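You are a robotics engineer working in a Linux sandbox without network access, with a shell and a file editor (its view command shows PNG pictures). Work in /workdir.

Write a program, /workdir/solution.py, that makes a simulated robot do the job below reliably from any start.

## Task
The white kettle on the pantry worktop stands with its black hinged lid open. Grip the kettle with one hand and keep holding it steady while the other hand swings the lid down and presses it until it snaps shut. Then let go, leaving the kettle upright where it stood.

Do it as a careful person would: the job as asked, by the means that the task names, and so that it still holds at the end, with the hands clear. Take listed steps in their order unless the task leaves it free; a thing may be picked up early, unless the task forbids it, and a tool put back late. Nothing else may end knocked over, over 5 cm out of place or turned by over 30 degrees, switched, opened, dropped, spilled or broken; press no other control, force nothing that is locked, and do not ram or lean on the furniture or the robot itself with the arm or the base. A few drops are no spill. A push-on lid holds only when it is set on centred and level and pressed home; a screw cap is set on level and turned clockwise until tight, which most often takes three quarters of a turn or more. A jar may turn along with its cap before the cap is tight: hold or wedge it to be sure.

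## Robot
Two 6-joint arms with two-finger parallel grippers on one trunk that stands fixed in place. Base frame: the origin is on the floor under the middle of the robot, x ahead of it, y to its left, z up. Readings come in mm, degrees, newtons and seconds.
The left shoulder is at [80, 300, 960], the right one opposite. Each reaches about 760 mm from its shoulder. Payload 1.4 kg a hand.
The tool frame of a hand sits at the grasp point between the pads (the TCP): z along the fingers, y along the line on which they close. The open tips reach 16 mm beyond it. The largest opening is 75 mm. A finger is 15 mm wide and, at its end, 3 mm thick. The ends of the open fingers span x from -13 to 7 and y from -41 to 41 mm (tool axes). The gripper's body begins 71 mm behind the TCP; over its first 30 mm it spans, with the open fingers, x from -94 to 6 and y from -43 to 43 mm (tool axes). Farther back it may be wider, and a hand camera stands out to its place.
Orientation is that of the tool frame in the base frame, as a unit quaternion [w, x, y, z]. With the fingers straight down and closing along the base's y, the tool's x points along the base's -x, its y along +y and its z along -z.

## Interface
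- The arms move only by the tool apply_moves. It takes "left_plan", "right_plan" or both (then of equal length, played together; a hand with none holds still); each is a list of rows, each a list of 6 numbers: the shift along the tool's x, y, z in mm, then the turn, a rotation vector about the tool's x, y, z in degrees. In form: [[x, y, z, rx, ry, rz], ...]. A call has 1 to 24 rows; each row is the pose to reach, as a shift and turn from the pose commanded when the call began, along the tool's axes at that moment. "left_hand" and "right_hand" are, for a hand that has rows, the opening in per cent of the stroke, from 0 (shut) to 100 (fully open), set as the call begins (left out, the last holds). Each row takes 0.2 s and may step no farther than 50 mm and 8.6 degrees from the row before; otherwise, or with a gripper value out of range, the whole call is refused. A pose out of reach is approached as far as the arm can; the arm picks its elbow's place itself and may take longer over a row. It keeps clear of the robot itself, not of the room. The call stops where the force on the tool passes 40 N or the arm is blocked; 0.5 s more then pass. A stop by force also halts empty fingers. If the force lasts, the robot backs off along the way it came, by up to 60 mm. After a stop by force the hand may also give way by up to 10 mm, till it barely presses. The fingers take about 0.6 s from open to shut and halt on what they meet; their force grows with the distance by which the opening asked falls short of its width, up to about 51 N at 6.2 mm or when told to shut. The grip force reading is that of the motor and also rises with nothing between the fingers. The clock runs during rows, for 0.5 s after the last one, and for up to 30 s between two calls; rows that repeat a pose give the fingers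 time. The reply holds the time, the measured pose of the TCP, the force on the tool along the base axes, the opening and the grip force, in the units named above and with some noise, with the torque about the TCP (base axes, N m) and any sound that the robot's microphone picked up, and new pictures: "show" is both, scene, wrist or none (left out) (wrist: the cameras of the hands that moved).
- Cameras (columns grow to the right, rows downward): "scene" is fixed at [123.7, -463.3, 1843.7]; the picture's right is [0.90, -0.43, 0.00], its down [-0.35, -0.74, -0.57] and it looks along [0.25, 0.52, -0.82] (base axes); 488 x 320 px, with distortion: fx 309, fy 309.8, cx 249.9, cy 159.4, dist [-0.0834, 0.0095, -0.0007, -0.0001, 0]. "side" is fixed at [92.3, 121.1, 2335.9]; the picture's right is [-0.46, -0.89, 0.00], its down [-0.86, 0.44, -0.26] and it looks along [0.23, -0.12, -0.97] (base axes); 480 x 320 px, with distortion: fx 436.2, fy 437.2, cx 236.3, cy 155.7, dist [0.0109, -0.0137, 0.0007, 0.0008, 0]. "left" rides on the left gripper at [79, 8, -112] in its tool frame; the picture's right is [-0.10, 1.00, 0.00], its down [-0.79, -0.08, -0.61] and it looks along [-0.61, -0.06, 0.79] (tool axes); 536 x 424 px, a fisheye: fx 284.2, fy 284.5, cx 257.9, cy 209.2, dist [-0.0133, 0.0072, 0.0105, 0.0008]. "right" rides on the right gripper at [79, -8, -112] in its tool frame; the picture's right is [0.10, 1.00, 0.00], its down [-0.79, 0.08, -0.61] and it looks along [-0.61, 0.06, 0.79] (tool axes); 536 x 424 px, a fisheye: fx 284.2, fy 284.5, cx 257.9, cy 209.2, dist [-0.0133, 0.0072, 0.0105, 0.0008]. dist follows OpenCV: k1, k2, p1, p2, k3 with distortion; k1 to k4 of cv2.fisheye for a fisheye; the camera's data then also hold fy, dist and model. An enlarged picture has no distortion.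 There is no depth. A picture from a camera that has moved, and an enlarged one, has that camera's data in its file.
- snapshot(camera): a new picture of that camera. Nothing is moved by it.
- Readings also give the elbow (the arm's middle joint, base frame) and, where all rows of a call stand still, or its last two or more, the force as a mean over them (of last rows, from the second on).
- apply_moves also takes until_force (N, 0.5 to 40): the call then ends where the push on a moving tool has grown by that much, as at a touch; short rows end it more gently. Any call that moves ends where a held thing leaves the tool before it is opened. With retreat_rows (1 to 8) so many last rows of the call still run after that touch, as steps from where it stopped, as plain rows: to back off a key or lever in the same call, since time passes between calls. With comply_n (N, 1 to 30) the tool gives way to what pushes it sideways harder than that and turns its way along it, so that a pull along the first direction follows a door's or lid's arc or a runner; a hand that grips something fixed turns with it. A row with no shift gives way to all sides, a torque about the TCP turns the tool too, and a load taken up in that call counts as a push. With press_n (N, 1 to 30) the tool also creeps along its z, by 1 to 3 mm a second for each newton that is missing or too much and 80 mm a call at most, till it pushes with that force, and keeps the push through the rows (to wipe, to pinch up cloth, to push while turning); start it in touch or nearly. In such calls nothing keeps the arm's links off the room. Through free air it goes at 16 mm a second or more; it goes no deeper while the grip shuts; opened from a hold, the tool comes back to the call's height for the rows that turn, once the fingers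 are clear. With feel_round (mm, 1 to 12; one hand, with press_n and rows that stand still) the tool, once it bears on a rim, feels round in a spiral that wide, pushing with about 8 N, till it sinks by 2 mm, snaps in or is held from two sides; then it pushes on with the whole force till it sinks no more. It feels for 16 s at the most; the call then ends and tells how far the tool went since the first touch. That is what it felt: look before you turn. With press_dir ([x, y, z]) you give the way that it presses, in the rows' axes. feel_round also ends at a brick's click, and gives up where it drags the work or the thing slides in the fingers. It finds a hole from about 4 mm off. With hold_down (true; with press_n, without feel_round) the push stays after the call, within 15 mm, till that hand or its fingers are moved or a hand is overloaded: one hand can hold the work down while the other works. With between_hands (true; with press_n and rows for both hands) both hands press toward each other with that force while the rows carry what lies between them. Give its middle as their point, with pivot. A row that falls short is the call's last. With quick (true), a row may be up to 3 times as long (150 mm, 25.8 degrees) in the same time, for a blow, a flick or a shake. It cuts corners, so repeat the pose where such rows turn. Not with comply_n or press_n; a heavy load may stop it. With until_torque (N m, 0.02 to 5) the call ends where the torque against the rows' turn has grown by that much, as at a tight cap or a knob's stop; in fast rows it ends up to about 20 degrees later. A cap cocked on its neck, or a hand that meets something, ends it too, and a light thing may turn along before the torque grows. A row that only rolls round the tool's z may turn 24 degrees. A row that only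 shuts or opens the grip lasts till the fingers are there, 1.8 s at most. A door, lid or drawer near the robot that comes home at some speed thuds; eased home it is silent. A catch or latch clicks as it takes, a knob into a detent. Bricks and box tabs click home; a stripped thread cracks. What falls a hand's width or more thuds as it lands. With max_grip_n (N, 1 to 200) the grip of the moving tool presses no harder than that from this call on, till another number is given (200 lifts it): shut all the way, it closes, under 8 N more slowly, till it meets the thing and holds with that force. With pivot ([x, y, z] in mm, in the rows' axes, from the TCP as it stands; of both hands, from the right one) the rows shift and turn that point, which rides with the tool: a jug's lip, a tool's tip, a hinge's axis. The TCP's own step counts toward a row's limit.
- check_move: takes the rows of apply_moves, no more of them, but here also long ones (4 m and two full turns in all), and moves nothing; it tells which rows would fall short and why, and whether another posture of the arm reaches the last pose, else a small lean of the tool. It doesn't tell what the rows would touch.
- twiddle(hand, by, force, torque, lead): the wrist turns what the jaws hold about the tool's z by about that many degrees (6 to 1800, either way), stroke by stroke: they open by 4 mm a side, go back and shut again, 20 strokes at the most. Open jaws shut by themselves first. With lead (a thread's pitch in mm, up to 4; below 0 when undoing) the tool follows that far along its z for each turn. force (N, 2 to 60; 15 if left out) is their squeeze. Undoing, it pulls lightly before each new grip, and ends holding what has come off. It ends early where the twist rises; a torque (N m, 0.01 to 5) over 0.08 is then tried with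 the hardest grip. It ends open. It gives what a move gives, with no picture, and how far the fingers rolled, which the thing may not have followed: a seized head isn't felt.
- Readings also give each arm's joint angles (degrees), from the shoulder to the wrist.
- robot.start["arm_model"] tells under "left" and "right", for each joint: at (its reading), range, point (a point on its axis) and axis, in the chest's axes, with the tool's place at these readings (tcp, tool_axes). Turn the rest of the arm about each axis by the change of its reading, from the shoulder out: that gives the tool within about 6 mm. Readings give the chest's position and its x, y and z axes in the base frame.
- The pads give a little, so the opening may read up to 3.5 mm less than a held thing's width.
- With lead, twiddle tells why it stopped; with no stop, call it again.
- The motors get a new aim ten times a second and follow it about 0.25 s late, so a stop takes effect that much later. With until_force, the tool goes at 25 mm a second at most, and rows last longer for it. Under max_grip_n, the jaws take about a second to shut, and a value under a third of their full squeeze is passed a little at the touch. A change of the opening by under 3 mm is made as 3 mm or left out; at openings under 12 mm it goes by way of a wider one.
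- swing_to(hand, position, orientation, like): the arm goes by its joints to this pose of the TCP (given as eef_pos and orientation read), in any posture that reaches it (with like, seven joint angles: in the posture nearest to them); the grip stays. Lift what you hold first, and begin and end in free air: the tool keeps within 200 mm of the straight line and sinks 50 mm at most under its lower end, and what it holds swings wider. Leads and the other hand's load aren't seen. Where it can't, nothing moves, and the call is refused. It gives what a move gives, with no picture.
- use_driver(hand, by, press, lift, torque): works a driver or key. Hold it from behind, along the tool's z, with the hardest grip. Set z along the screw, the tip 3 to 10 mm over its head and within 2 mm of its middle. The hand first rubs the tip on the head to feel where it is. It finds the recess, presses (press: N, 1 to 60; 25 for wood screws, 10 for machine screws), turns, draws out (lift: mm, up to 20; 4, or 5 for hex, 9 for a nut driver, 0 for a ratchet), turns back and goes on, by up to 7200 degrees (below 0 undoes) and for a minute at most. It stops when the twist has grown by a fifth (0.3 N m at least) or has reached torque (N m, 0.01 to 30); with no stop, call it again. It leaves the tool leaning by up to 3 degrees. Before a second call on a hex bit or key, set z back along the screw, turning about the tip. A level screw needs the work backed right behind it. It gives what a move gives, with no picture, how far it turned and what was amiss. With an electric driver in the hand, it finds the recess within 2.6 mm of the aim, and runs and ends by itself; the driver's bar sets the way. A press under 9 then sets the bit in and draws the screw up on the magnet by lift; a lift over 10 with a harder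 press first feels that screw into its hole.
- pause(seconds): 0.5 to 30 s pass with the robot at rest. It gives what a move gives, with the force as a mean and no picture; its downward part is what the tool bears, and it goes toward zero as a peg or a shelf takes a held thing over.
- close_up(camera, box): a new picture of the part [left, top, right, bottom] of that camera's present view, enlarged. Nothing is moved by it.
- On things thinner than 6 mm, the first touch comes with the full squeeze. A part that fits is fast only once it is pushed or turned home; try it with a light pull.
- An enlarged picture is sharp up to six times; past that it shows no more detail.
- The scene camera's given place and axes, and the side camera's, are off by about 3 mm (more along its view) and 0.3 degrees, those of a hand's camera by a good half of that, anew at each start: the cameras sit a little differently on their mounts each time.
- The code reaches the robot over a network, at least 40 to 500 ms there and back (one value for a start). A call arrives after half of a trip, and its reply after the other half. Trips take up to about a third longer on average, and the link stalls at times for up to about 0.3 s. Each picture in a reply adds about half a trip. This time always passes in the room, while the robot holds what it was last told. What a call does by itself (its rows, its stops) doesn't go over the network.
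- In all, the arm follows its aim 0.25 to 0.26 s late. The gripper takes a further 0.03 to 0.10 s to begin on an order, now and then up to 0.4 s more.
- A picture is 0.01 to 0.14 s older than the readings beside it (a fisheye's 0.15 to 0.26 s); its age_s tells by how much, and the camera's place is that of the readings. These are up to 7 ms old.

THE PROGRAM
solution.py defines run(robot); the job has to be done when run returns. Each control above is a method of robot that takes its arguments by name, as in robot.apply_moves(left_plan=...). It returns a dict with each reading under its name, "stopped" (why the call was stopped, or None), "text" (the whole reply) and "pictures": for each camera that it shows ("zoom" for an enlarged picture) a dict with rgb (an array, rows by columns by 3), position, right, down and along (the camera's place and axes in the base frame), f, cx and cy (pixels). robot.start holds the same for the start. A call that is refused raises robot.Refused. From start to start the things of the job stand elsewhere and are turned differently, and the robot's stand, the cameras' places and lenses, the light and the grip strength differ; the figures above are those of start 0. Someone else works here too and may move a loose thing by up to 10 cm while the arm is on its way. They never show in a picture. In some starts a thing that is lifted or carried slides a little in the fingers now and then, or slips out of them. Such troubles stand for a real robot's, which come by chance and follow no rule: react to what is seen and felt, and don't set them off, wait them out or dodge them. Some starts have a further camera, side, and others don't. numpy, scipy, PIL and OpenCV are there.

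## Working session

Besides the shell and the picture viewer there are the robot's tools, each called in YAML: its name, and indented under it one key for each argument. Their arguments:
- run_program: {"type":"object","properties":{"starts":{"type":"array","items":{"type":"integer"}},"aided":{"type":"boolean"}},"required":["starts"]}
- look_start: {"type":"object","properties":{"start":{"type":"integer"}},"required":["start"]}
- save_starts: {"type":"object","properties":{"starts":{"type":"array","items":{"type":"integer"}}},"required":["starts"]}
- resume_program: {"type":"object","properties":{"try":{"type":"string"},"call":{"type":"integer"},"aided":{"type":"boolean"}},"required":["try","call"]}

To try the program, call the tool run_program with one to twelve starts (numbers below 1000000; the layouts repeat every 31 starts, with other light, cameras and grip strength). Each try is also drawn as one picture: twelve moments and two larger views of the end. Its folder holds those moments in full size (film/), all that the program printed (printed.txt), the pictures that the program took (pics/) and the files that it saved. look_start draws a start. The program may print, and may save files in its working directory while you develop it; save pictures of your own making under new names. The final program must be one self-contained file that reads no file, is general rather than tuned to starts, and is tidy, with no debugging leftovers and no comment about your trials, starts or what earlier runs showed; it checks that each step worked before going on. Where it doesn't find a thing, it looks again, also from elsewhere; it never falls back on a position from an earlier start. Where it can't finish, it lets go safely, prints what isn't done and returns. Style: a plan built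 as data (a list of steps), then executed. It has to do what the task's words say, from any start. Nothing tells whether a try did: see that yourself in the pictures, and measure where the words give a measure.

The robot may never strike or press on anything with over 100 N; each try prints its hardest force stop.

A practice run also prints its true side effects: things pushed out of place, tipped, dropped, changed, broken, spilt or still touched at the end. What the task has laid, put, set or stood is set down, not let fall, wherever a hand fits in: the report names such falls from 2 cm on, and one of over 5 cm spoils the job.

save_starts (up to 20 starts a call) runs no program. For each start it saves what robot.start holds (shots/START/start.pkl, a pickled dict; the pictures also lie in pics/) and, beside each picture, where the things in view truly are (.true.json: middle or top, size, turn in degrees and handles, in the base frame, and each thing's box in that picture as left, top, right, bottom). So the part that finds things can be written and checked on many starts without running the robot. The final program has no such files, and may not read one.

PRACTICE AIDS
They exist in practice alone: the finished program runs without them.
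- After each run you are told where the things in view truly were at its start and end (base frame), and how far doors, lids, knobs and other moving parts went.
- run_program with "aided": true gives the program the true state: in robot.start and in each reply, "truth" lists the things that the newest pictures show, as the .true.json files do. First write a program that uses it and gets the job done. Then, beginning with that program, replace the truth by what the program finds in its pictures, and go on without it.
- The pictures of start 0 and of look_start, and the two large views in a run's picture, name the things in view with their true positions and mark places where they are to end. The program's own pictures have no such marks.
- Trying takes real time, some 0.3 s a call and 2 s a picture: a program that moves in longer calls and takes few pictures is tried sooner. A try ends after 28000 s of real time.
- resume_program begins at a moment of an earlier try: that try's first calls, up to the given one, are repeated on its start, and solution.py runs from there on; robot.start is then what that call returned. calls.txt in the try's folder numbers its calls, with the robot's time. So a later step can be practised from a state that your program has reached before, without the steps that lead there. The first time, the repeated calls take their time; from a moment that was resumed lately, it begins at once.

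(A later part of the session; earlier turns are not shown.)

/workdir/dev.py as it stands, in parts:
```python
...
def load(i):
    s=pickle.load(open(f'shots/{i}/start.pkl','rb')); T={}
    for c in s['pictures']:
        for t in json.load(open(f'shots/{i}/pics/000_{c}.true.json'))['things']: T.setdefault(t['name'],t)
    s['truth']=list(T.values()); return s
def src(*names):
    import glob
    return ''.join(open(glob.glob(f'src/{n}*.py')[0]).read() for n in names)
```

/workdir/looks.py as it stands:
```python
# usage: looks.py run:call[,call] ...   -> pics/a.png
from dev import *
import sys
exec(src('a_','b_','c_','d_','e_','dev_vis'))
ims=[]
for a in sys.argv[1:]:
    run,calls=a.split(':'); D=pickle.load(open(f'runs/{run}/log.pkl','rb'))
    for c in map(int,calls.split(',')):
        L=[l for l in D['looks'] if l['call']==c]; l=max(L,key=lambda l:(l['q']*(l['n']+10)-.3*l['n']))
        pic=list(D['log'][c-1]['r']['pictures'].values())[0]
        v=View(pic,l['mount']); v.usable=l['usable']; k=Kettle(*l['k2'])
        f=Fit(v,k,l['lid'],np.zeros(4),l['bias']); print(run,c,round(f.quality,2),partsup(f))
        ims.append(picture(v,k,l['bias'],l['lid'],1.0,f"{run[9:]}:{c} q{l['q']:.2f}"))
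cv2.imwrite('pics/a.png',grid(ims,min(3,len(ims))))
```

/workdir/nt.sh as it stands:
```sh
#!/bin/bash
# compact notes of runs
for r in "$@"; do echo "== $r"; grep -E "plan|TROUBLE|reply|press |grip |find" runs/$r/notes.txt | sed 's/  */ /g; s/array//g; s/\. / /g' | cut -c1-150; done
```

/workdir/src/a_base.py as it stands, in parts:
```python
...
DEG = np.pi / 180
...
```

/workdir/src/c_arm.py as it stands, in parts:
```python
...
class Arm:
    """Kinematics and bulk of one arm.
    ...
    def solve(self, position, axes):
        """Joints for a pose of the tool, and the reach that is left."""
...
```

run_program:
  starts: [0,8,17,28,6,21,1,2,12,24,5,15]
  aided: true

```text
start 0: the program ran to its end; ended at 164 s after 70 calls; force stops 0; side effects: none; picture: runs/014_start0/film.png
truly, at the start (base frame, mm): kettle middle [481.0, 19.0, 1008.0], turned 0.0 degrees; kettle lid middle [503.0, 20.0, 1166.0], turned to 81.9 degrees (shut 0.0, open 82.0); bread roll middle [498.0, 290.0, 933.0]; teaspoon middle [478.0, -380.0, 917.0], turned 10.0 degrees; mug middle [498.0, -210.0, 957.0], turned -72.0 degrees; side plate middle [498.0, 530.0, 920.0], turned 0.0 degrees; kettle switch middle [505.0, -78.0, 932.0], turned to -0.0 degrees (shut 0.0, open 14.0); coffee machine switch middle [693.0, -348.0, 928.0], turned to -7.0 degrees (shut -7.0, open 7.0); pantry unit cupboard door middle [427.0, -128.0, 515.0], turned to 0.0 degrees (shut 0.0, open 94.0); snack cupboard second door middle [407.0, 430.0, 480.0], turned to 0.0 degrees (shut 0.0, open 92.0)
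truly, at the end (base frame, mm): kettle middle [484.0, 19.0, 1008.0], turned 1.0 degrees; kettle lid middle [456.0, 18.0, 1109.0], turned to -0.0 degrees (shut 0.0, open 82.0); mug middle [498.0, -210.0, 957.0], turned -72.0 degrees; bread roll middle [498.0, 290.0, 933.0]; teaspoon middle [478.0, -380.0, 917.0], turned 10.0 degrees; kettle switch middle [511.0, -77.0, 932.0], turned to 0.0 degrees (shut 0.0, open 14.0); side plate middle [498.0, 530.0, 920.0], turned 0.0 degrees; sandwich press switch middle [647.0, 290.0, 938.0], turned to -7.0 degrees (shut -7.0, open 7.0)
truly, parts that move: kettle lid turns from 0 (shut) to 82 (open) degrees: 81.9 at the start, -0 to 81.9 on the way, -0 at the end; kettle switch turns from 0 (shut) to 14 (open) degrees: -0 at the start, -0 to -0 on the way, 0 at the end; coffee machine switch turns from -7 (shut) to 7 (open) degrees: -7 at the start, -7 to -7 on the way, -7 at the end; pantry unit cupboard door turns from 0 (shut) to 94 (open) degrees: 0 at the start, 0 to 0 on the way, 0 at the end; snack cupboard second door turns from 0 (shut) to 92 (open) degrees: 0 at the start, 0 to 0 on the way, 0 at the end; sandwich press switch turns from -7 (shut) to 7 (open) degrees: -7 at the start, -7 to -7 on the way, -7 at the end; coffee machine lid turns from 0 (shut) to 100 (open) degrees: -0 at the start, -0 to -0 on the way, -0 at the end; sandwich press plate turns from 0 (shut) to 100 (open) degrees: -0 at the start, -0 to -0 on the way, -0 at the end
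The lid is shut and the hands are clear.
calls 70 press [14] secs 390

start 8: the program ran to its end; ended at 128 s after 65 calls; force stops 0; side effects: none; picture: runs/014_start8/film.png
truly, at the start (base frame, mm): kettle middle [463.0, -47.0, 1008.0], turned -10.0 degrees; kettle lid middle [484.0, -50.0, 1166.0], turned to 81.9 degrees (shut 0.0, open 82.0); bread roll middle [448.0, 190.0, 933.0]; side plate middle [448.0, 430.0, 920.0], turned 0.0 degrees; teaspoon middle [428.0, -480.0, 917.0], turned 10.0 degrees; mug middle [448.0, -310.0, 957.0], turned -72.0 degrees; sandwich press switch middle [597.0, 190.0, 938.0], turned to -7.0 degrees (shut -7.0, open 7.0); mug middle [501.0, 620.0, 957.0], turned 0.0 degrees; kettle switch middle [469.0, -146.0, 932.0], turned to -0.0 degrees (shut 0.0, open 14.0); sandwich press plate middle [711.0, 300.0, 1003.0], turned to -0.0 degrees (shut 0.0, open 100.0); coffee machine switch middle [643.0, -448.0, 928.0], turned to -7.0 degrees (shut -7.0, open 7.0); microwave timer dial middle [548.0, 647.0, 1007.0], turned to -0.0 degrees (shut 0.0, open 300.0); microwave power dial middle [548.0, 647.0, 1104.0], turned to 180.0 degrees (shut 0.0, open 180.0); sandwich press middle [734.0, 300.0, 944.0], turned -90.0 degrees
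truly, at the end (base frame, mm): kettle middle [467.0, -47.0, 1008.0], turned -9.0 degrees; kettle lid middle [439.0, -42.0, 1109.0], turned to -0.0 degrees (shut 0.0, open 82.0); mug middle [448.0, -310.0, 957.0], turned -72.0 degrees; bread roll middle [448.0, 190.0, 933.0]; kettle switch middle [476.0, -146.0, 932.0], turned to 0.0 degrees (shut 0.0, open 14.0); side plate middle [448.0, 430.0, 920.0], turned 0.0 degrees; teaspoon middle [428.0, -480.0, 917.0], turned 10.0 degrees; sandwich press switch middle [597.0, 190.0, 938.0], turned to -7.0 degrees (shut -7.0, open 7.0)
truly, parts that move: kettle lid turns from 0 (shut) to 82 (open) degrees: 81.9 at the start, -0 to 81.9 on the way, -0 at the end; sandwich press switch turns from -7 (shut) to 7 (open) degrees: -7 at the start, -7 to -7 on the way, -7 at the end; kettle switch turns from 0 (shut) to 14 (open) degrees: -0 at the start, -0 to -0 on the way, 0 at the end; sandwich press plate turns from 0 (shut) to 100 (open) degrees: -0 at the start, -0 to -0 on the way, -0 at the end; coffee machine switch turns from -7 (shut) to 7 (open) degrees: -7 at the start, -7 to -7 on the way, -7 at the end; microwave timer dial turns from 0 (shut) to 300 (open) degrees: -0 at the start, -0 to -0 on the way, -0 at the end; microwave power dial turns from 0 (shut) to 180 (open) degrees: 180 at the start, 180 to 180 on the way, 180 at the end; coffee machine lid turns from 0 (shut) to 100 (open) degrees: -0 at the start, -0 to -0 on the way, -0 at the end
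The lid is shut and the hands are clear.
calls 65 press [14] secs 359

start 17: the program ran to its end; ended at 347 s after 157 calls; force stops 0; side effects: none; picture: runs/014_start17/film.png
truly, at the start (base frame, mm): kettle middle [484.0, 17.0, 1008.0], turned -12.0 degrees; kettle lid middle [505.0, 13.0, 1166.0], turned to 81.9 degrees (shut 0.0, open 82.0); bread roll middle [448.0, 240.0, 933.0]; teaspoon middle [428.0, -430.0, 917.0], turned 10.0 degrees; side plate middle [448.0, 480.0, 920.0], turned 0.0 degrees; mug middle [448.0, -260.0, 957.0], turned -72.0 degrees; sandwich press switch middle [597.0, 240.0, 938.0], turned to -7.0 degrees (shut -7.0, open 7.0); sandwich press plate middle [711.0, 350.0, 1003.0], turned to -0.0 degrees (shut 0.0, open 100.0); mug middle [501.0, 670.0, 957.0], turned 0.0 degrees; coffee machine switch middle [643.0, -398.0, 928.0], turned to -7.0 degrees (shut -7.0, open 7.0); kettle switch middle [487.0, -82.0, 932.0], turned to -0.0 degrees (shut 0.0, open 14.0); sandwich press middle [734.0, 350.0, 944.0], turned -90.0 degrees
truly, at the end (base frame, mm): kettle middle [493.0, 15.0, 1008.0], turned -6.0 degrees; kettle lid middle [466.0, 19.0, 1109.0], turned to -0.0 degrees (shut 0.0, open 82.0); bread roll middle [448.0, 240.0, 933.0]; mug middle [448.0, -260.0, 957.0], turned -72.0 degrees; teaspoon middle [428.0, -430.0, 917.0], turned 10.0 degrees; side plate middle [448.0, 480.0, 920.0], turned 0.0 degrees; kettle switch middle [507.0, -84.0, 932.0], turned to 0.0 degrees (shut 0.0, open 14.0); sandwich press switch middle [597.0, 240.0, 938.0], turned to -7.0 degrees (shut -7.0, open 7.0)
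truly, parts that move: kettle lid turns from 0 (shut) to 82 (open) degrees: 81.9 at the start, -0 to 82 on the way, -0 at the end; sandwich press switch turns from -7 (shut) to 7 (open) degrees: -7 at the start, -7 to -7 on the way, -7 at the end; sandwich press plate turns from 0 (shut) to 100 (open) degrees: -0 at the start, -0 to -0 on the way, -0 at the end; coffee machine switch turns from -7 (shut) to 7 (open) degrees: -7 at the start, -7 to -7 on the way, -7 at the end; kettle switch turns from 0 (shut) to 14 (open) degrees: -0 at the start, -0 to -0 on the way, 0 at the end; coffee machine lid turns from 0 (shut) to 100 (open) degrees: -0 at the start, -0 to -0 on the way, -0 at the end
Could not reach behind the lid: the left hand's camera does not show the kettle.
Could not reach behind the lid: the left hand's camera does not show the kettle.
The lid is shut and the hands are clear.
calls 157 press [14, 21] secs 858

start 28: the program ran to its end; ended at 421 s after 199 calls; force stops 0; side effects: none; picture: runs/014_start28/film.png
truly, at the start (base frame, mm): kettle middle [586.0, -20.0, 1008.0], turned 25.0 degrees; kettle lid middle [605.0, -10.0, 1166.0], turned to 81.9 degrees (shut 0.0, open 82.0); mug middle [598.0, -260.0, 957.0], turned -72.0 degrees; bread roll middle [598.0, 240.0, 933.0]; teaspoon middle [578.0, -430.0, 917.0], turned 10.0 degrees; side plate middle [598.0, 480.0, 920.0], turned 0.0 degrees; kettle switch middle [648.0, -97.0, 932.0], turned to -0.0 degrees (shut 0.0, open 14.0); sandwich press switch middle [747.0, 240.0, 938.0], turned to -7.0 degrees (shut -7.0, open 7.0); pantry unit cupboard door middle [527.0, -178.0, 515.0], turned to 0.0 degrees (shut 0.0, open 94.0); coffee machine switch middle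 [793.0, -398.0, 928.0], turned to -7.0 degrees (shut -7.0, open 7.0); snack cupboard second door middle [507.0, 380.0, 480.0], turned to 0.0 degrees (shut 0.0, open 92.0); mug middle [651.0, 670.0, 957.0], turned 0.0 degrees
truly, at the end (base frame, mm): kettle middle [593.0, -18.0, 1008.0], turned 22.0 degrees; kettle lid middle [613.0, -9.0, 1166.0], turned to 81.8 degrees (shut 0.0, open 82.0); kettle switch middle [652.0, -99.0, 932.0], turned to 0.0 degrees (shut 0.0, open 14.0); kettle base middle [898.0, -32.0, 921.0], turned -90.0 degrees; sandwich press switch middle [747.0, 240.0, 938.0], turned to -7.0 degrees (shut -7.0, open 7.0); bread roll middle [598.0, 240.0, 933.0]; mug middle [598.0, -260.0, 957.0], turned -72.0 degrees; coffee jug middle [848.0, -340.0, 1016.0], turned -180.0 degrees; sandwich press plate middle [861.0, 350.0, 1003.0], turned to -0.0 degrees (shut 0.0, open 100.0); kettle base cord middle [1052.0, -130.0, 945.0]; sandwich press middle [884.0, 350.0, 944.0], turned -90.0 degrees; sandwich press plug middle [1088.0, 145.0, 1080.0], turned -90.0 degrees; sandwich press cord middle [1059.0, 174.0, 949.0]; coffee machine switch middle [793.0, -398.0, 928.0], turned to -7.0 degrees (shut -7.0, open 7.0); coffee machine middle [910.0, -340.0, 1057.0], turned -90.0 degrees; kettle base plug middle [1088.0, -170.0, 1080.0], turned -90.0 degrees
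truly, parts that move: kettle lid turns from 0 (shut) to 82 (open) degrees: 81.9 at the start, 81.8 to 81.9 on the way, 81.8 at the end; kettle switch turns from 0 (shut) to 14 (open) degrees: -0 at the start, -0 to -0 on the way, 0 at the end; sandwich press switch turns from -7 (shut) to 7 (open) degrees: -7 at the start, -7 to -7 on the way, -7 at the end; pantry unit cupboard door turns from 0 (shut) to 94 (open) degrees: 0 at the start, 0 to 0 on the way, 0 at the end; coffee machine switch turns from -7 (shut) to 7 (open) degrees: -7 at the start, -7 to -7 on the way, -7 at the end; snack cupboard second door turns from 0 (shut) to 92 (open) degrees: 0 at the start, 0 to 0 on the way, 0 at the end; sandwich press plate turns from 0 (shut) to 100 (open) degrees: -0 at the start, -0 to -0 on the way, -0 at the end
Could not reach behind the lid: there is no free way for the right hand.
Could not reach behind the lid: there is no free way for the right hand.
Could not reach behind the lid: there is no free way for the right hand.
Could not let go of the handle: the left arm was stopped: left hand out of reach, approached as far as the arm can.
Could not reach behind the lid: there is no free way for the right hand.
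Could not let go of the handle: the left arm was stopped: left hand out of reach, approached as far as the arm can.
Could not reach behind the lid: there is no free way for the right hand.
Could not let go of the handle: the left arm was stopped: left hand out of reach, approached as far as the arm can.
Not done: reach behind the lid; swing the lid down; press the lid until it snaps; take the pressing hand away; let go of the handle; see that the kettle stands shut
calls 199 press [] secs 936

start 6: the program ran to its end; ended at 147 s after 65 calls; force stops 0; side effects: none; picture: runs/014_start6/film.png
truly, at the start (base frame, mm): kettle middle [562.0, 3.0, 1008.0], turned -69.0 degrees; kettle lid middle [570.0, -18.0, 1166.0], turned to 81.9 degrees (shut 0.0, open 82.0); mug middle [498.0, -260.0, 957.0], turned -72.0 degrees; bread roll middle [498.0, 240.0, 933.0]; teaspoon middle [478.0, -430.0, 917.0], turned 10.0 degrees; side plate middle [498.0, 480.0, 920.0], turned 0.0 degrees; kettle switch middle [480.0, -54.0, 932.0], turned to -0.0 degrees (shut 0.0, open 14.0); coffee machine switch middle [693.0, -398.0, 928.0], turned to -7.0 degrees (shut -7.0, open 7.0); pantry unit cupboard door middle [427.0, -178.0, 515.0], turned to 0.0 degrees (shut 0.0, open 94.0); snack cupboard second door middle [407.0, 380.0, 480.0], turned to 0.0 degrees (shut 0.0, open 92.0); mug middle [551.0, 670.0, 957.0], turned 0.0 degrees
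truly, at the end (base frame, mm): kettle middle [564.0, 2.0, 1008.0], turned -68.0 degrees; kettle lid middle [554.0, 28.0, 1109.0], turned to -0.0 degrees (shut 0.0, open 82.0); mug middle [498.0, -260.0, 957.0], turned -72.0 degrees; bread roll middle [498.0, 240.0, 933.0]; kettle switch middle [483.0, -57.0, 932.0], turned to 0.0 degrees (shut 0.0, open 14.0); teaspoon middle [478.0, -430.0, 917.0], turned 10.0 degrees; side plate middle [498.0, 480.0, 920.0], turned 0.0 degrees
truly, parts that move: kettle lid turns from 0 (shut) to 82 (open) degrees: 81.9 at the start, -0 to 81.9 on the way, -0 at the end; kettle switch turns from 0 (shut) to 14 (open) degrees: -0 at the start, -0 to -0 on the way, 0 at the end; coffee machine switch turns from -7 (shut) to 7 (open) degrees: -7 at the start, -7 to -7 on the way, -7 at the end; pantry unit cupboard door turns from 0 (shut) to 94 (open) degrees: 0 at the start, 0 to 0 on the way, 0 at the end; snack cupboard second door turns from 0 (shut) to 92 (open) degrees: 0 at the start, 0 to 0 on the way, 0 at the end; sandwich press switch turns from -7 (shut) to 7 (open) degrees: -7 at the start, -7 to -7 on the way, -7 at the end; coffee machine lid turns from 0 (shut) to 100 (open) degrees: -0 at the start, -0 to -0 on the way, -0 at the end; sandwich press plate turns from 0 (shut) to 100 (open) degrees: -0 at the start, -0 to -0 on the way, -0 at the end
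The lid is shut and the hands are clear.
calls 65 press [14] secs 379

start 21: the program ran to its end; ended at 141 s after 66 calls; force stops 0; side effects: none; picture: runs/014_start21/film.png
truly, at the start (base frame, mm): kettle middle [547.0, -15.0, 1008.0], turned 54.0 degrees; kettle lid middle [559.0, 3.0, 1166.0], turned to 81.9 degrees (shut 0.0, open 82.0); mug middle [548.0, -260.0, 957.0], turned -72.0 degrees; bread roll middle [548.0, 240.0, 933.0]; teaspoon middle [528.0, -430.0, 917.0], turned 10.0 degrees; side plate middle [548.0, 480.0, 920.0], turned 0.0 degrees; sandwich press switch middle [697.0, 240.0, 938.0], turned to -7.0 degrees (shut -7.0, open 7.0); kettle switch middle [639.0, -53.0, 932.0], turned to -0.0 degrees (shut 0.0, open 14.0); pantry unit cupboard door middle [477.0, -178.0, 515.0], turned to 0.0 degrees (shut 0.0, open 94.0); snack cupboard second door middle [457.0, 380.0, 480.0], turned to 0.0 degrees (shut 0.0, open 92.0); coffee machine switch middle [743.0, -398.0, 928.0], turned to -7.0 degrees (shut -7.0, open 7.0)
truly, at the end (base frame, mm): kettle middle [549.0, -14.0, 1008.0], turned 52.0 degrees; kettle lid middle [531.0, -35.0, 1109.0], turned to -0.0 degrees (shut 0.0, open 82.0); mug middle [548.0, -260.0, 957.0], turned -72.0 degrees; bread roll middle [548.0, 240.0, 933.0]; teaspoon middle [528.0, -430.0, 917.0], turned 10.0 degrees; side plate middle [548.0, 480.0, 920.0], turned 0.0 degrees
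truly, parts that move: kettle lid turns from 0 (shut) to 82 (open) degrees: 81.9 at the start, -0 to 81.9 on the way, -0 at the end; sandwich press switch turns from -7 (shut) to 7 (open) degrees: -7 at the start, -7 to -7 on the way, -7 at the end; kettle switch turns from 0 (shut) to 14 (open) degrees: -0 at the start, -0 to -0 on the way, 0 at the end; pantry unit cupboard door turns from 0 (shut) to 94 (open) degrees: 0 at the start, 0 to 0 on the way, 0 at the end; snack cupboard second door turns from 0 (shut) to 92 (open) degrees: 0 at the start, 0 to 0 on the way, 0 at the end; coffee machine switch turns from -7 (shut) to 7 (open) degrees: -7 at the start, -7 to -7 on the way, -7 at the end; sandwich press plate turns from 0 (shut) to 100 (open) degrees: -0 at the start, -0 to -0 on the way, -0 at the end
The lid is shut and the hands are clear.
calls 66 press [14] secs 361

start 1: the program ran to its end; ended at 143 s after 65 calls; force stops 0; side effects: none; picture: runs/014_start1/film.png
truly, at the start (base frame, mm): kettle middle [572.0, -4.0, 1008.0], turned -86.0 degrees; kettle lid middle [574.0, -26.0, 1166.0], turned to 81.9 degrees (shut 0.0, open 82.0); mug middle [498.0, -260.0, 957.0], turned -72.0 degrees; bread roll middle [498.0, 240.0, 933.0]; teaspoon middle [478.0, -430.0, 917.0], turned 10.0 degrees; side plate middle [498.0, 480.0, 920.0], turned 0.0 degrees; kettle switch middle [477.0, -34.0, 932.0], turned to -0.0 degrees (shut 0.0, open 14.0); sandwich press switch middle [647.0, 240.0, 938.0], turned to -7.0 degrees (shut -7.0, open 7.0); coffee machine switch middle [693.0, -398.0, 928.0], turned to -7.0 degrees (shut -7.0, open 7.0); pantry unit cupboard door middle [427.0, -178.0, 515.0], turned to 0.0 degrees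 (shut 0.0, open 94.0); snack cupboard second door middle [407.0, 380.0, 480.0], turned to 0.0 degrees (shut 0.0, open 92.0); mug middle [551.0, 670.0, 957.0], turned 0.0 degrees
truly, at the end (base frame, mm): kettle middle [572.0, -5.0, 1008.0], turned -86.0 degrees; kettle lid middle [571.0, 23.0, 1109.0], turned to -0.0 degrees (shut 0.0, open 82.0); mug middle [498.0, -260.0, 957.0], turned -72.0 degrees; bread roll middle [498.0, 240.0, 933.0]; kettle switch middle [477.0, -35.0, 932.0], turned to 0.0 degrees (shut 0.0, open 14.0); teaspoon middle [478.0, -430.0, 917.0], turned 10.0 degrees; side plate middle [498.0, 480.0, 920.0], turned 0.0 degrees; sandwich press switch middle [647.0, 240.0, 938.0], turned to -7.0 degrees (shut -7.0, open 7.0)
truly, parts that move: kettle lid turns from 0 (shut) to 82 (open) degrees: 81.9 at the start, -0 to 81.9 on the way, -0 at the end; kettle switch turns from 0 (shut) to 14 (open) degrees: -0 at the start, -0 to -0 on the way, 0 at the end; sandwich press switch turns from -7 (shut) to 7 (open) degrees: -7 at the start, -7 to -7 on the way, -7 at the end; coffee machine switch turns from -7 (shut) to 7 (open) degrees: -7 at the start, -7 to -7 on the way, -7 at the end; pantry unit cupboard door turns from 0 (shut) to 94 (open) degrees: 0 at the start, 0 to 0 on the way, 0 at the end; snack cupboard second door turns from 0 (shut) to 92 (open) degrees: 0 at the start, 0 to 0 on the way, 0 at the end; coffee machine lid turns from 0 (shut) to 100 (open) degrees: -0 at the start, -0 to -0 on the way, -0 at the end; sandwich press plate turns from 0 (shut) to 100 (open) degrees: -0 at the start, -0 to -0 on the way, -0 at the end
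The lid is shut and the hands are clear.
calls 65 press [14] secs 370

start 2: the program ran to its end; ended at 132 s after 69 calls; force stops 0; side effects: none; picture: runs/014_start2/film.png
truly, at the start (base frame, mm): kettle middle [546.0, -8.0, 1008.0], turned -79.0 degrees; kettle lid middle [550.0, -29.0, 1166.0], turned to 81.9 degrees (shut 0.0, open 82.0); bread roll middle [448.0, 290.0, 933.0]; teaspoon middle [428.0, -380.0, 917.0], turned 10.0 degrees; side plate middle [448.0, 530.0, 920.0], turned 0.0 degrees; sandwich press switch middle [597.0, 290.0, 938.0], turned to -7.0 degrees (shut -7.0, open 7.0); mug middle [448.0, -210.0, 957.0], turned -72.0 degrees; kettle switch middle [455.0, -49.0, 932.0], turned to -0.0 degrees (shut 0.0, open 14.0); sandwich press plate middle [711.0, 400.0, 1003.0], turned to -0.0 degrees (shut 0.0, open 100.0); coffee machine switch middle [643.0, -348.0, 928.0], turned to -7.0 degrees (shut -7.0, open 7.0); sandwich press middle [734.0, 400.0, 944.0], turned -90.0 degrees
truly, at the end (base frame, mm): kettle middle [547.0, -9.0, 1008.0], turned -78.0 degrees; kettle lid middle [542.0, 19.0, 1109.0], turned to -0.0 degrees (shut 0.0, open 82.0); mug middle [448.0, -210.0, 957.0], turned -72.0 degrees; bread roll middle [448.0, 290.0, 933.0]; teaspoon middle [428.0, -380.0, 917.0], turned 10.0 degrees; kettle switch middle [457.0, -52.0, 932.0], turned to 0.0 degrees (shut 0.0, open 14.0); sandwich press switch middle [597.0, 290.0, 938.0], turned to -7.0 degrees (shut -7.0, open 7.0); side plate middle [448.0, 530.0, 920.0], turned 0.0 degrees
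truly, parts that move: kettle lid turns from 0 (shut) to 82 (open) degrees: 81.9 at the start, -0 to 81.9 on the way, -0 at the end; sandwich press switch turns from -7 (shut) to 7 (open) degrees: -7 at the start, -7 to -7 on the way, -7 at the end; kettle switch turns from 0 (shut) to 14 (open) degrees: -0 at the start, -0 to -0 on the way, 0 at the end; sandwich press plate turns from 0 (shut) to 100 (open) degrees: -0 at the start, -0 to -0 on the way, -0 at the end; coffee machine switch turns from -7 (shut) to 7 (open) degrees: -7 at the start, -7 to -7 on the way, -7 at the end; coffee machine lid turns from 0 (shut) to 100 (open) degrees: -0 at the start, -0 to -0 on the way, -0 at the end
The lid is shut and the hands are clear.
calls 69 press [14] secs 354

start 12: the program ran to its end; ended at 131 s after 61 calls; force stops 0; side effects: none; picture: runs/014_start12/film.png
truly, at the start (base frame, mm): kettle middle [471.0, 20.0, 1008.0], turned -94.0 degrees; kettle lid middle [470.0, -2.0, 1166.0], turned to 81.9 degrees (shut 0.0, open 82.0); mug middle [498.0, -260.0, 957.0], turned -72.0 degrees; teaspoon middle [478.0, -430.0, 917.0], turned 10.0 degrees; bread roll middle [498.0, 240.0, 933.0]; side plate middle [498.0, 480.0, 920.0], turned 0.0 degrees; kettle switch middle [373.0, 2.0, 932.0], turned to -0.0 degrees (shut 0.0, open 14.0); sandwich press switch middle [647.0, 240.0, 938.0], turned to -7.0 degrees (shut -7.0, open 7.0); coffee machine switch middle [693.0, -398.0, 928.0], turned to -7.0 degrees (shut -7.0, open 7.0); pantry unit cupboard door middle [427.0, -178.0, 515.0], turned to 0.0 degrees (shut 0.0, open 94.0); snack cupboard second door middle [407.0, 380.0, 480.0], turned to 0.0 degrees (shut 0.0, open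 92.0)
truly, at the end (base frame, mm): kettle middle [471.0, 20.0, 1008.0], turned -94.0 degrees; kettle lid middle [473.0, 47.0, 1109.0], turned to -0.0 degrees (shut 0.0, open 82.0); mug middle [498.0, -260.0, 957.0], turned -72.0 degrees; bread roll middle [498.0, 240.0, 933.0]; kettle switch middle [373.0, 2.0, 932.0], turned to 0.0 degrees (shut 0.0, open 14.0); teaspoon middle [478.0, -430.0, 917.0], turned 10.0 degrees; side plate middle [498.0, 480.0, 920.0], turned 0.0 degrees
truly, parts that move: kettle lid turns from 0 (shut) to 82 (open) degrees: 81.9 at the start, -0 to 81.9 on the way, -0 at the end; kettle switch turns from 0 (shut) to 14 (open) degrees: -0 at the start, -0 to -0 on the way, 0 at the end; sandwich press switch turns from -7 (shut) to 7 (open) degrees: -7 at the start, -7 to -7 on the way, -7 at the end; coffee machine switch turns from -7 (shut) to 7 (open) degrees: -7 at the start, -7 to -7 on the way, -7 at the end; pantry unit cupboard door turns from 0 (shut) to 94 (open) degrees: 0 at the start, 0 to 0 on the way, 0 at the end; snack cupboard second door turns from 0 (shut) to 92 (open) degrees: 0 at the start, 0 to 0 on the way, 0 at the end; sandwich press plate turns from 0 (shut) to 100 (open) degrees: -0 at the start, -0 to -0 on the way, -0 at the end
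The lid is shut and the hands are clear.
calls 61 press [14] secs 354

start 24: the program ran to its end; ended at 132 s after 65 calls; force stops 0; side effects: none; picture: runs/014_start24/film.png
truly, at the start (base frame, mm): kettle middle [559.0, 47.0, 1008.0], turned 73.0 degrees; kettle lid middle [565.0, 68.0, 1166.0], turned to 81.9 degrees (shut 0.0, open 82.0); bread roll middle [498.0, 290.0, 933.0]; teaspoon middle [478.0, -380.0, 917.0], turned 10.0 degrees; mug middle [498.0, -210.0, 957.0], turned -72.0 degrees; side plate middle [498.0, 530.0, 920.0], turned 0.0 degrees; sandwich press switch middle [647.0, 290.0, 938.0], turned to -7.0 degrees (shut -7.0, open 7.0); coffee machine switch middle [693.0, -348.0, 928.0], turned to -7.0 degrees (shut -7.0, open 7.0); oat drink carton middle [494.0, 498.0, 581.0], turned -92.0 degrees; pantry unit cupboard door middle [427.0, -128.0, 515.0], turned to 0.0 degrees (shut 0.0, open 94.0); snack cupboard second door middle [407.0, 430.0, 480.0], turned to 0.0 degrees (shut 0.0, open 92.0); kettle switch middle [659.0, 41.0, 932.0], turned to -0.0 degrees (shut 0.0, open 14.0)
truly, at the end (base frame, mm): kettle middle [560.0, 47.0, 1008.0], turned 72.0 degrees; kettle lid middle [551.0, 21.0, 1109.0], turned to -0.0 degrees (shut 0.0, open 82.0); mug middle [498.0, -210.0, 957.0], turned -72.0 degrees; bread roll middle [498.0, 290.0, 933.0]; teaspoon middle [478.0, -380.0, 917.0], turned 10.0 degrees; side plate middle [498.0, 530.0, 920.0], turned 0.0 degrees; sandwich press switch middle [647.0, 290.0, 938.0], turned to -7.0 degrees (shut -7.0, open 7.0)
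truly, parts that move: kettle lid turns from 0 (shut) to 82 (open) degrees: 81.9 at the start, -0 to 81.9 on the way, -0 at the end; sandwich press switch turns from -7 (shut) to 7 (open) degrees: -7 at the start, -7 to -7 on the way, -7 at the end; coffee machine switch turns from -7 (shut) to 7 (open) degrees: -7 at the start, -7 to -7 on the way, -7 at the end; pantry unit cupboard door turns from 0 (shut) to 94 (open) degrees: 0 at the start, 0 to 0 on the way, 0 at the end; snack cupboard second door turns from 0 (shut) to 92 (open) degrees: 0 at the start, 0 to 0 on the way, 0 at the end; kettle switch turns from 0 (shut) to 14 (open) degrees: -0 at the start, -0 to -0 on the way, 0 at the end; sandwich press plate turns from 0 (shut) to 100 (open) degrees: -0 at the start, -0 to -0 on the way, -0 at the end; coffee machine lid turns from 0 (shut) to 100 (open) degrees: -0 at the start, -0 to -0 on the way, -0 at the end
The lid is shut and the hands are clear.
calls 65 press [14] secs 360

start 5: the program ran to its end; ended at 129 s after 66 calls; force stops 0; side effects: none; picture: runs/014_start5/film.png
truly, at the start (base frame, mm): kettle middle [536.0, 65.0, 1008.0], turned -153.0 degrees; kettle lid middle [517.0, 55.0, 1166.0], turned to 81.9 degrees (shut 0.0, open 82.0); kettle switch middle [471.0, 140.0, 932.0], turned to -0.0 degrees (shut 0.0, open 14.0); bread roll middle [548.0, 290.0, 933.0]; teaspoon middle [528.0, -380.0, 917.0], turned 10.0 degrees; mug middle [548.0, -210.0, 957.0], turned -72.0 degrees; side plate middle [548.0, 530.0, 920.0], turned 0.0 degrees; sandwich press switch middle [697.0, 290.0, 938.0], turned to -7.0 degrees (shut -7.0, open 7.0); pantry unit cupboard door middle [477.0, -128.0, 515.0], turned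 to 0.0 degrees (shut 0.0, open 94.0)
truly, at the end (base frame, mm): kettle middle [536.0, 65.0, 1008.0], turned -153.0 degrees; kettle lid middle [561.0, 77.0, 1109.0], turned to -0.0 degrees (shut 0.0, open 82.0); kettle switch middle [471.0, 140.0, 932.0], turned to 0.0 degrees (shut 0.0, open 14.0); mug middle [548.0, -210.0, 957.0], turned -72.0 degrees; bread roll middle [548.0, 290.0, 933.0]; teaspoon middle [528.0, -380.0, 917.0], turned 10.0 degrees
truly, parts that move: kettle lid turns from 0 (shut) to 82 (open) degrees: 81.9 at the start, -0 to 81.9 on the way, -0 at the end; kettle switch turns from 0 (shut) to 14 (open) degrees: -0 at the start, -0 to -0 on the way, 0 at the end; sandwich press switch turns from -7 (shut) to 7 (open) degrees: -7 at the start, -7 to -7 on the way, -7 at the end; pantry unit cupboard door turns from 0 (shut) to 94 (open) degrees: 0 at the start, 0 to 0 on the way, 0 at the end; sandwich press plate turns from 0 (shut) to 100 (open) degrees: -0 at the start, -0 to -0 on the way, -0 at the end
The lid is shut and the hands are clear.
calls 66 press [14] secs 338

start 15: the program ran to its end; ended at 131 s after 65 calls; force stops 0; side effects: none; picture: runs/014_start15/film.png
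truly, at the start (base frame, mm): kettle middle [504.0, 8.0, 1008.0], turned 90.0 degrees; kettle lid middle [503.0, 30.0, 1166.0], turned to 81.9 degrees (shut 0.0, open 82.0); mug middle [498.0, -260.0, 957.0], turned -72.0 degrees; bread roll middle [498.0, 240.0, 933.0]; teaspoon middle [478.0, -430.0, 917.0], turned 10.0 degrees; side plate middle [498.0, 480.0, 920.0], turned 0.0 degrees; coffee machine switch middle [693.0, -398.0, 928.0], turned to -7.0 degrees (shut -7.0, open 7.0); kettle switch middle [601.0, 32.0, 932.0], turned to -0.0 degrees (shut 0.0, open 14.0); pantry unit cupboard door middle [427.0, -178.0, 515.0], turned to 0.0 degrees (shut 0.0, open 94.0); snack cupboard second door middle [407.0, 380.0, 480.0], turned to 0.0 degrees (shut 0.0, open 92.0); mug middle [551.0, 670.0, 957.0], turned 0.0 degrees
truly, at the end (base frame, mm): kettle middle [504.0, 9.0, 1008.0], turned 90.0 degrees; kettle lid middle [504.0, -19.0, 1109.0], turned to -0.0 degrees (shut 0.0, open 82.0); mug middle [498.0, -260.0, 957.0], turned -72.0 degrees; bread roll middle [498.0, 240.0, 933.0]; teaspoon middle [478.0, -430.0, 917.0], turned 10.0 degrees; side plate middle [498.0, 480.0, 920.0], turned 0.0 degrees; sandwich press switch middle [647.0, 240.0, 938.0], turned to -7.0 degrees (shut -7.0, open 7.0)
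truly, parts that move: kettle lid turns from 0 (shut) to 82 (open) degrees: 81.9 at the start, -0 to 81.9 on the way, -0 at the end; coffee machine switch turns from -7 (shut) to 7 (open) degrees: -7 at the start, -7 to -7 on the way, -7 at the end; kettle switch turns from 0 (shut) to 14 (open) degrees: -0 at the start, -0 to -0 on the way, 0 at the end; pantry unit cupboard door turns from 0 (shut) to 94 (open) degrees: 0 at the start, 0 to 0 on the way, 0 at the end; snack cupboard second door turns from 0 (shut) to 92 (open) degrees: 0 at the start, 0 to 0 on the way, 0 at the end; sandwich press switch turns from -7 (shut) to 7 (open) degrees: -7 at the start, -7 to -7 on the way, -7 at the end; sandwich press plate turns from 0 (shut) to 100 (open) degrees: -0 at the start, -0 to -0 on the way, -0 at the end
The lid is shut and the hands are clear.
calls 65 press [14] secs 339
```

```bash
cd /workdir; ./nt.sh 014_start28 | head -24; grep -A12 -m1 "^reach_lid" runs/014_start17/notes.txt | cut -c1-130; ./nt.sh 014_start17 | grep plan; for s in 0 8 6 21 1 2 12 24 5 15; do grep plan runs/014_start$s/notes.txt | sort -k3 -n | head -1 | sed "s/^/$s/; s/  */ /g; s/\. / /g"; done
```

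```text
== 014_start28
 find 8 (82, ([562., -31., 910.]), 25, [(0.73, 184), (0.77, 204), (0.61, 115), (0.77, 155)])
 plan left 33.8 [140 82 -2.] [76 39 49 -6 83 63 10 75.]
 plan right 9999
 grip 25.8 27.8
 TROUBLE there is no free way for the right hand
 find 52 (82, ([564., -31., 910.]), 25, [(0.71, 187), (0.76, 203), (0.6, 114), (0.76, 156)])
 plan left 34.4 [140 82 -3.] [77 39 49 -6 84 67 6 74.]
 plan right 9999
 grip 26.0 27.2
 TROUBLE there is no free way for the right hand
 find 95 (82, ([565., -31., 910.]), 24, [(0.72, 191), (0.77, 203), (0.62, 123), (0.78, 162)])
 plan left 35.2 [139 82 -3.] [ 83 36 53 -11 71 69 -5 64.]
 plan right 9999
 grip 26.2 27.1
 TROUBLE there is no free way for the right hand
 reply 125 {'left hand out of reach, approached as far as the arm can': "row 1 (row 1: the arm can't take that pose from this posture; short by 0.0 mm
 TROUBLE the left arm was stopped: left hand out of reach, approached as far as the arm can
 find 131 (82, ([567., -30., 910.]), 24, [(0.72, 200), (0.76, 199), (0.61, 119), (0.78, 159)])
 plan left 33.7 [140 83 -4.] [ 68 38 57 -11 88 71 -2 87.]
 plan right 9999
 grip 25.1 27.6
 TROUBLE there is no free way for the right hand
 reply 161 {'left hand out of reach, approached as far as the arm can': "row 1 (row 1: the arm can't take that pose from this posture; short by 0.0 mm
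reach_lid 29
   route left gap 13 len 354
   look 32 left lid82 q0.70/133 e60 [4.3, 10.6, 3.5, -0.6, 2.0, -0.8] sag [-2.1, 1.9, -3.4, 0.5, 0.2, 0.5]
   route left gap 13 len 192
   look 34 left lid82 q0.73/50 e29 [-1.8, 13.4, 2.2, -0.6, 1.4, -1.2] sag [-1.2, 1.9, -1.9, 0.5, -0.1, 0.6]
   route left gap 13 len 93
   look 36 left lid82 q0.72/43 e25 [-4.8, 12.7, 4.8, -1.0, 0.7, -1.4] sag [-1.7, 1.1, 0.3, 0.5, -0.1, 0.2]
   route left gap 13 len 32
   TROUBLE the left hand's camera does not show the kettle
withdraw_closer 36
   route left gap 40 len 344
withdraw_holder 40
raise_hands 48
 plan left 43.4 [119 96 2.] [82 33 68 1 85 77 6 83.]
 plan right 9.8 [117 -80 11.] [ 81 -35 -76 4 -68 -76 5 -56.]
 plan left 40.1 [119 95 3.] [84 31 69 10 87 76 9 84.]
 plan right 11.2 [117 -82 10.] [ 82 -33 -76 3 -55 -76 -2 -55.]
 plan left 37.0 [119 94 3.] [ 79 34 63 19 109 77 21 110.]
 plan right 13.2 [118 -84 9.] [ 70 -37 -74 6 -61 -74 4 -59.]
0 plan right 18.0 [118 -88 7.] [ 78 -35 -66 11 -58 -73 19 -53.]
8 plan right 12.7 [ 99 -83 17.] [ 77 -34 -79 4 -52 -81 7 -54.]
6 plan right 3.9 [126 -29 12.] [79 34 4 -5 51 11 -3 52.]
21 plan left 10.8 [140 49 15.] [ 83 -33 2 2 -62 -10 -3 -64.]
1 plan right 2.6 [112 -64 16.] [ 82 33 -16 8 25 9 8 37.]
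2 plan right 1.4 [136 -25 16.] [84 31 -0 1 57 7 4 65.]
12 plan right 0.7 [114 -21 19.] [84 31 0 14 79 7 7 80.]
24 plan left 3.9 [138 34 19.] [ 80 -35 8 -5 -55 -8 -0 -43.]
5 plan right 0.7 [142 -0 18.] [ 85 30 -61 14 -22 -64 16 -23.]
15 plan left 0.7 [131 7 30.] [ 84 -31 3 6 -46 -6 4 -52.]
```

```bash
cd /workdir && export OMP_NUM_THREADS=1 OPENBLAS_NUM_THREADS=1 && grep -A12 -m1 "^reach_lid" runs/014_start28/notes.txt | cut -c1-130; grep -m1 "reply 125" runs/014_start28/notes.txt; grep -B12 "reply 125" runs/014_start28/notes.txt | cut -c1-140| head -12; python3 looks.py 014_start17:32,34,36 014_start28:$(grep look runs/014_start28/notes.txt | awk '$2<45{print $2}' | tail -3 | paste -sd,)
```

```text
reach_lid 35
   route right gap -6 len 445
   TROUBLE there is no free way for the right hand
withdraw_closer 36
   route right gap 76 len 28
withdraw_holder 39
raise_hands 48
survey 48
   find 52 (82, array([564., -31., 910.]), 25, [(0.71, 187), (0.76, 203), (0.6, 114), (0.76, 156)])
choose 52
   plan left 34.4 [140.  82.  -3.] [77. 39. 49. -6. 84. 67.  6. 74.]
   plan right 9999
reach_handle 52
   reply 125 {'left hand out of reach, approached as far as the arm can': "row 1 (row 1: the arm can't take that pose from this posture; short by 0.0 mm and 3.0 degrees)"} None
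   watch 113 q0.77/197 [0.2, -0.3, 0.0, -0.0]
   look 114 left lid82 q0.68/122 e54 [15.3, 17.8, -8.9, -0.9, 2.2, -2.0] sag [-2.0, 3.3, 5.5, -0.2, -0.2, -0.3]
   watch 117 q0.78/197 [0.3, -0.3, -0.0, 0.0]
   look 118 left lid82 q0.69/115 e51 [16.2, 17.5, -8.2, -0.6, 2.4, -1.5] sag [-0.2, 3.4, 7.0, -0.1, -0.5, 0.1]
grip_handle 118
   grip 26.2 27.1
reach_lid 120
   route right gap -3 len 438
   TROUBLE there is no free way for the right hand
withdraw_closer 121
   route right gap 76 len 20
withdraw_holder 124
014_start17 32 0.7 bod0.99/8 rim0.80/19 han0.77/28 lid0.71/78
014_start17 34 0.73 lid0.88/50
014_start17 36 0.72 han0.72/4 lid0.91/39
014_start28 23 0.74 bod0.46/36 rim0.89/15 han0.94/79
014_start28 29 0.73 bod0.43/29 rim0.93/16 han0.92/65 kno0.72/7
014_start28 33 0.67 bod0.30/29 rim0.95/12 han0.87/72
```

View /workdir/pics/a.png

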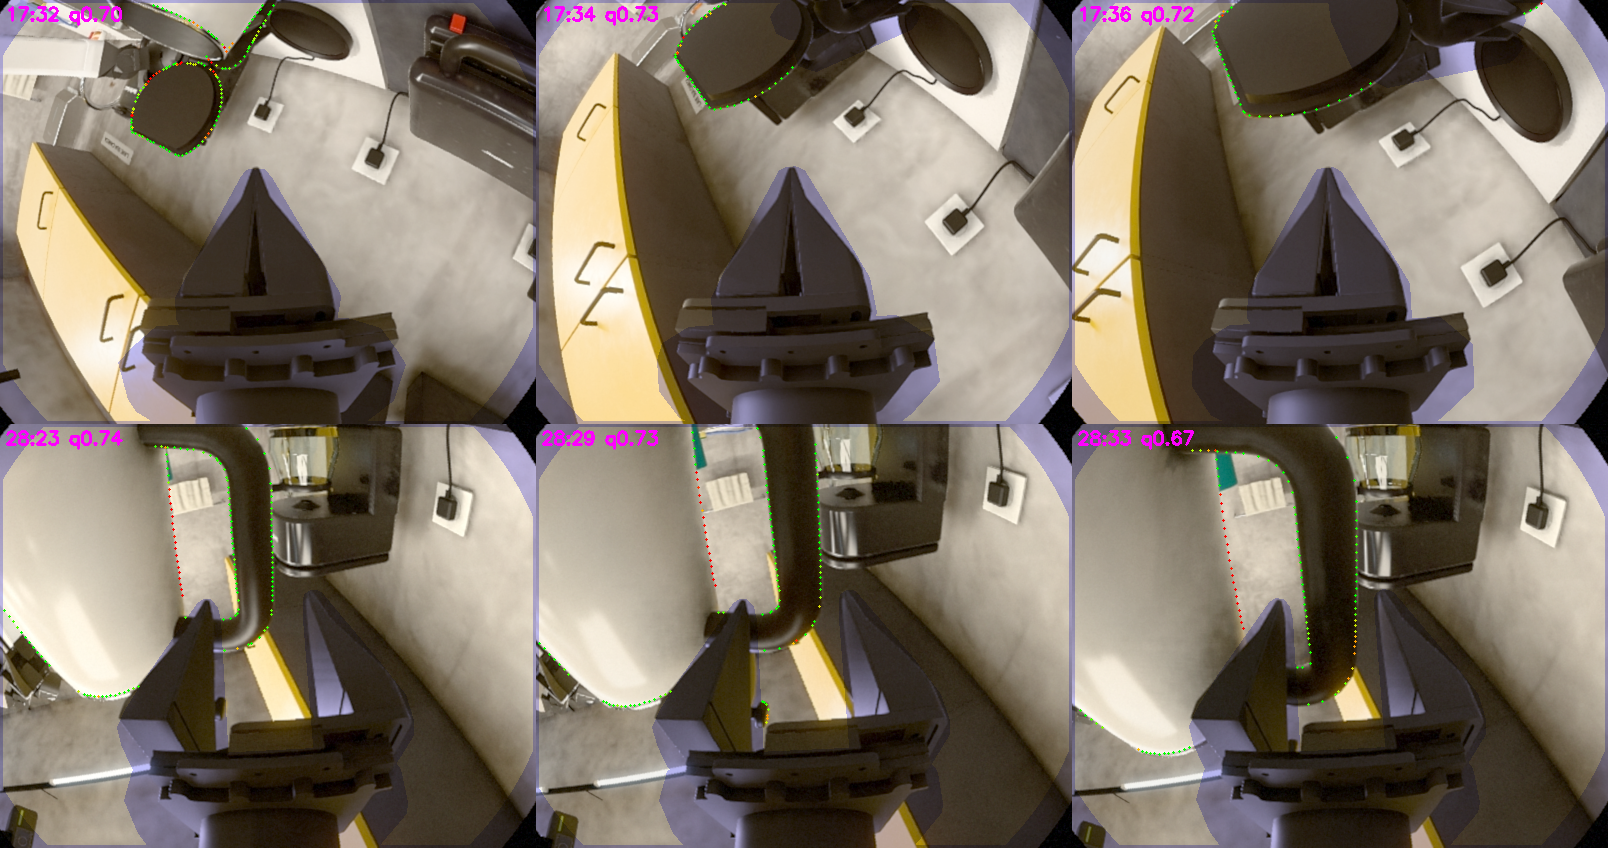

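```bash
cd /workdir && export OMP_NUM_THREADS=1 OPENBLAS_NUM_THREADS=1 && cat > t17.py <<'EOF'
from dev import *
exec(src('a_','b_','c_','d_','e_','f_','g_','dev_room','dev_vis'))
np.set_printoptions(linewidth=200,suppress=True)
D=pickle.load(open('runs/014_start28/log.pkl','rb')); arm=Arm('left',D['start'])
for i in range(117,128):
    e=D['log'][i]; r=e['r']
    if e['name']=='apply_moves':
        print(i+1,e['tag'],[k for k in e['kw']],r['left_joint angles'],(arm.solve(*rd(r,'left'))[0]/DEG).round(),r['left_opening'],r['left_eef_pos'],r['left_ft_force'])
print(D['start']['arm_model']['left']['range'])
EOF
python3 t17.py
```

```text
119 grip_handle ['left_plan', 'max_grip_n', 'left_hand'] [13.5, 60.6, 0.0, 46.8, -28.5, 28.3, 5.5] [-14.  29.  33. -14. -62.  -5.] 26.2 [663.4, 2.1, 1059.3] [-6.6, 1.4, -0.8]
120 grip_handle ['left_plan', 'left_hand'] [13.5, 60.6, 0.0, 46.8, -28.6, 28.3, 5.5] [-14.  29.  33. -15. -62.  -6.] 26.2 [663.5, 2.2, 1059.3] [-8.4, 2.6, -0.6]
121 reach_lid ['right_plan', 'right_hand'] [13.5, 60.6, 0.0, 46.8, -28.6, 28.2, 5.5] [-13.  29.  33. -15. -62.  -6.] 26.2 [663.5, 2.1, 1059.3] [-6.7, 2.1, 0.3]
122 withdraw_closer ['right_plan'] [13.5, 60.7, 0.0, 46.8, -28.6, 28.2, 5.5] [-14.  29.  33. -15. -62.  -6.] 26.2 [663.5, 2.1, 1059.3] [-6.3, 2.4, 1.1]
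123 withdraw_closer ['right_plan'] [13.5, 60.7, 0.0, 46.7, -28.6, 28.2, 5.5] [-14.  29.  33. -15. -62.  -6.] 26.0 [663.5, 2.1, 1059.3] [-6.7, 1.9, 0.7]
124 withdraw_closer ['right_plan', 'right_hand'] [13.5, 60.7, 0.0, 46.7, -28.6, 28.2, 5.5] [-14.  29.  33. -15. -62.  -5.] 26.0 [663.5, 2.1, 1059.3] [-6.7, 2.0, -0.5]
125 withdraw_holder ['left_plan', 'left_hand'] [13.4, 60.7, 0.0, 46.7, -29.1, 28.0, 4.7] [-13.  29.  33. -15. -62.  -5.] 51.7 [664.3, 2.8, 1060.2] [-0.4, 0.1, 0.6]
126 survey ['left_plan', 'left_hand'] [4.5, -28.0, 0.0, 91.9, 60.9, 64.3, -17.2] [ -4. 118.  78.  75. -26.  17.] 74.8 [308.8, 220.1, 1189.2] [1.6, 0.7, 3.7]
127 survey ['left_plan', 'left_hand'] [5.9, -34.3, 0.0, 95.3, 66.2, 68.3, -17.1] [ -6. 124.  82.  80. -22.  17.] 74.8 [270.7, 228.6, 1174.8] [1.2, 2.5, 2.7]
[[-148.0, 173.0], [-88.0, 118.0], [0.0, 0.0], [2.0, 175.0], [-88.0, 88.0], [2.0, 178.0], [-118.0, 118.0]]
```

```bash
cd /workdir && sed -n '116,126p' runs/014_start28/calls.txt | cut -c1-150; cat > solution.py <<'EOF'
def run(robot):
    def chk(row):
        r=robot.check_move(left_plan=[row]); print(row, r['text'][:260].replace('\n',' | '))
    for row in ([0,0,0,0,0,0],[0,0,-5,0,0,0],[0,10,0,0,0,0],[0,-10,0,0,0,0],[0,-20,0,0,0,0],[0,0,0,4,0,0],[0,0,0,-4,0,0]): chk(row)
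    for kw in ({}, dict(left_hand=69), {}):
        r=robot.apply_moves(left_plan=[[0]*6]*5,**kw)
        print(kw,r['t'],r['left_eef_pos'],r['left_joint angles'],[l for l in r['text'].split('\n') if not l.startswith(('left_','right_','chest','t:'))])
EOF
```

```text
116 256.3 s apply_moves
117 256.5 s snapshot
118 257.1 s snapshot
119 260.6 s apply_moves
120 262.3 s apply_moves
121 264.4 s apply_moves
122 267.4 s apply_moves
123 270.3 s apply_moves
124 272.4 s apply_moves
125 274.4 s apply_moves
126 280.1 s apply_moves
```

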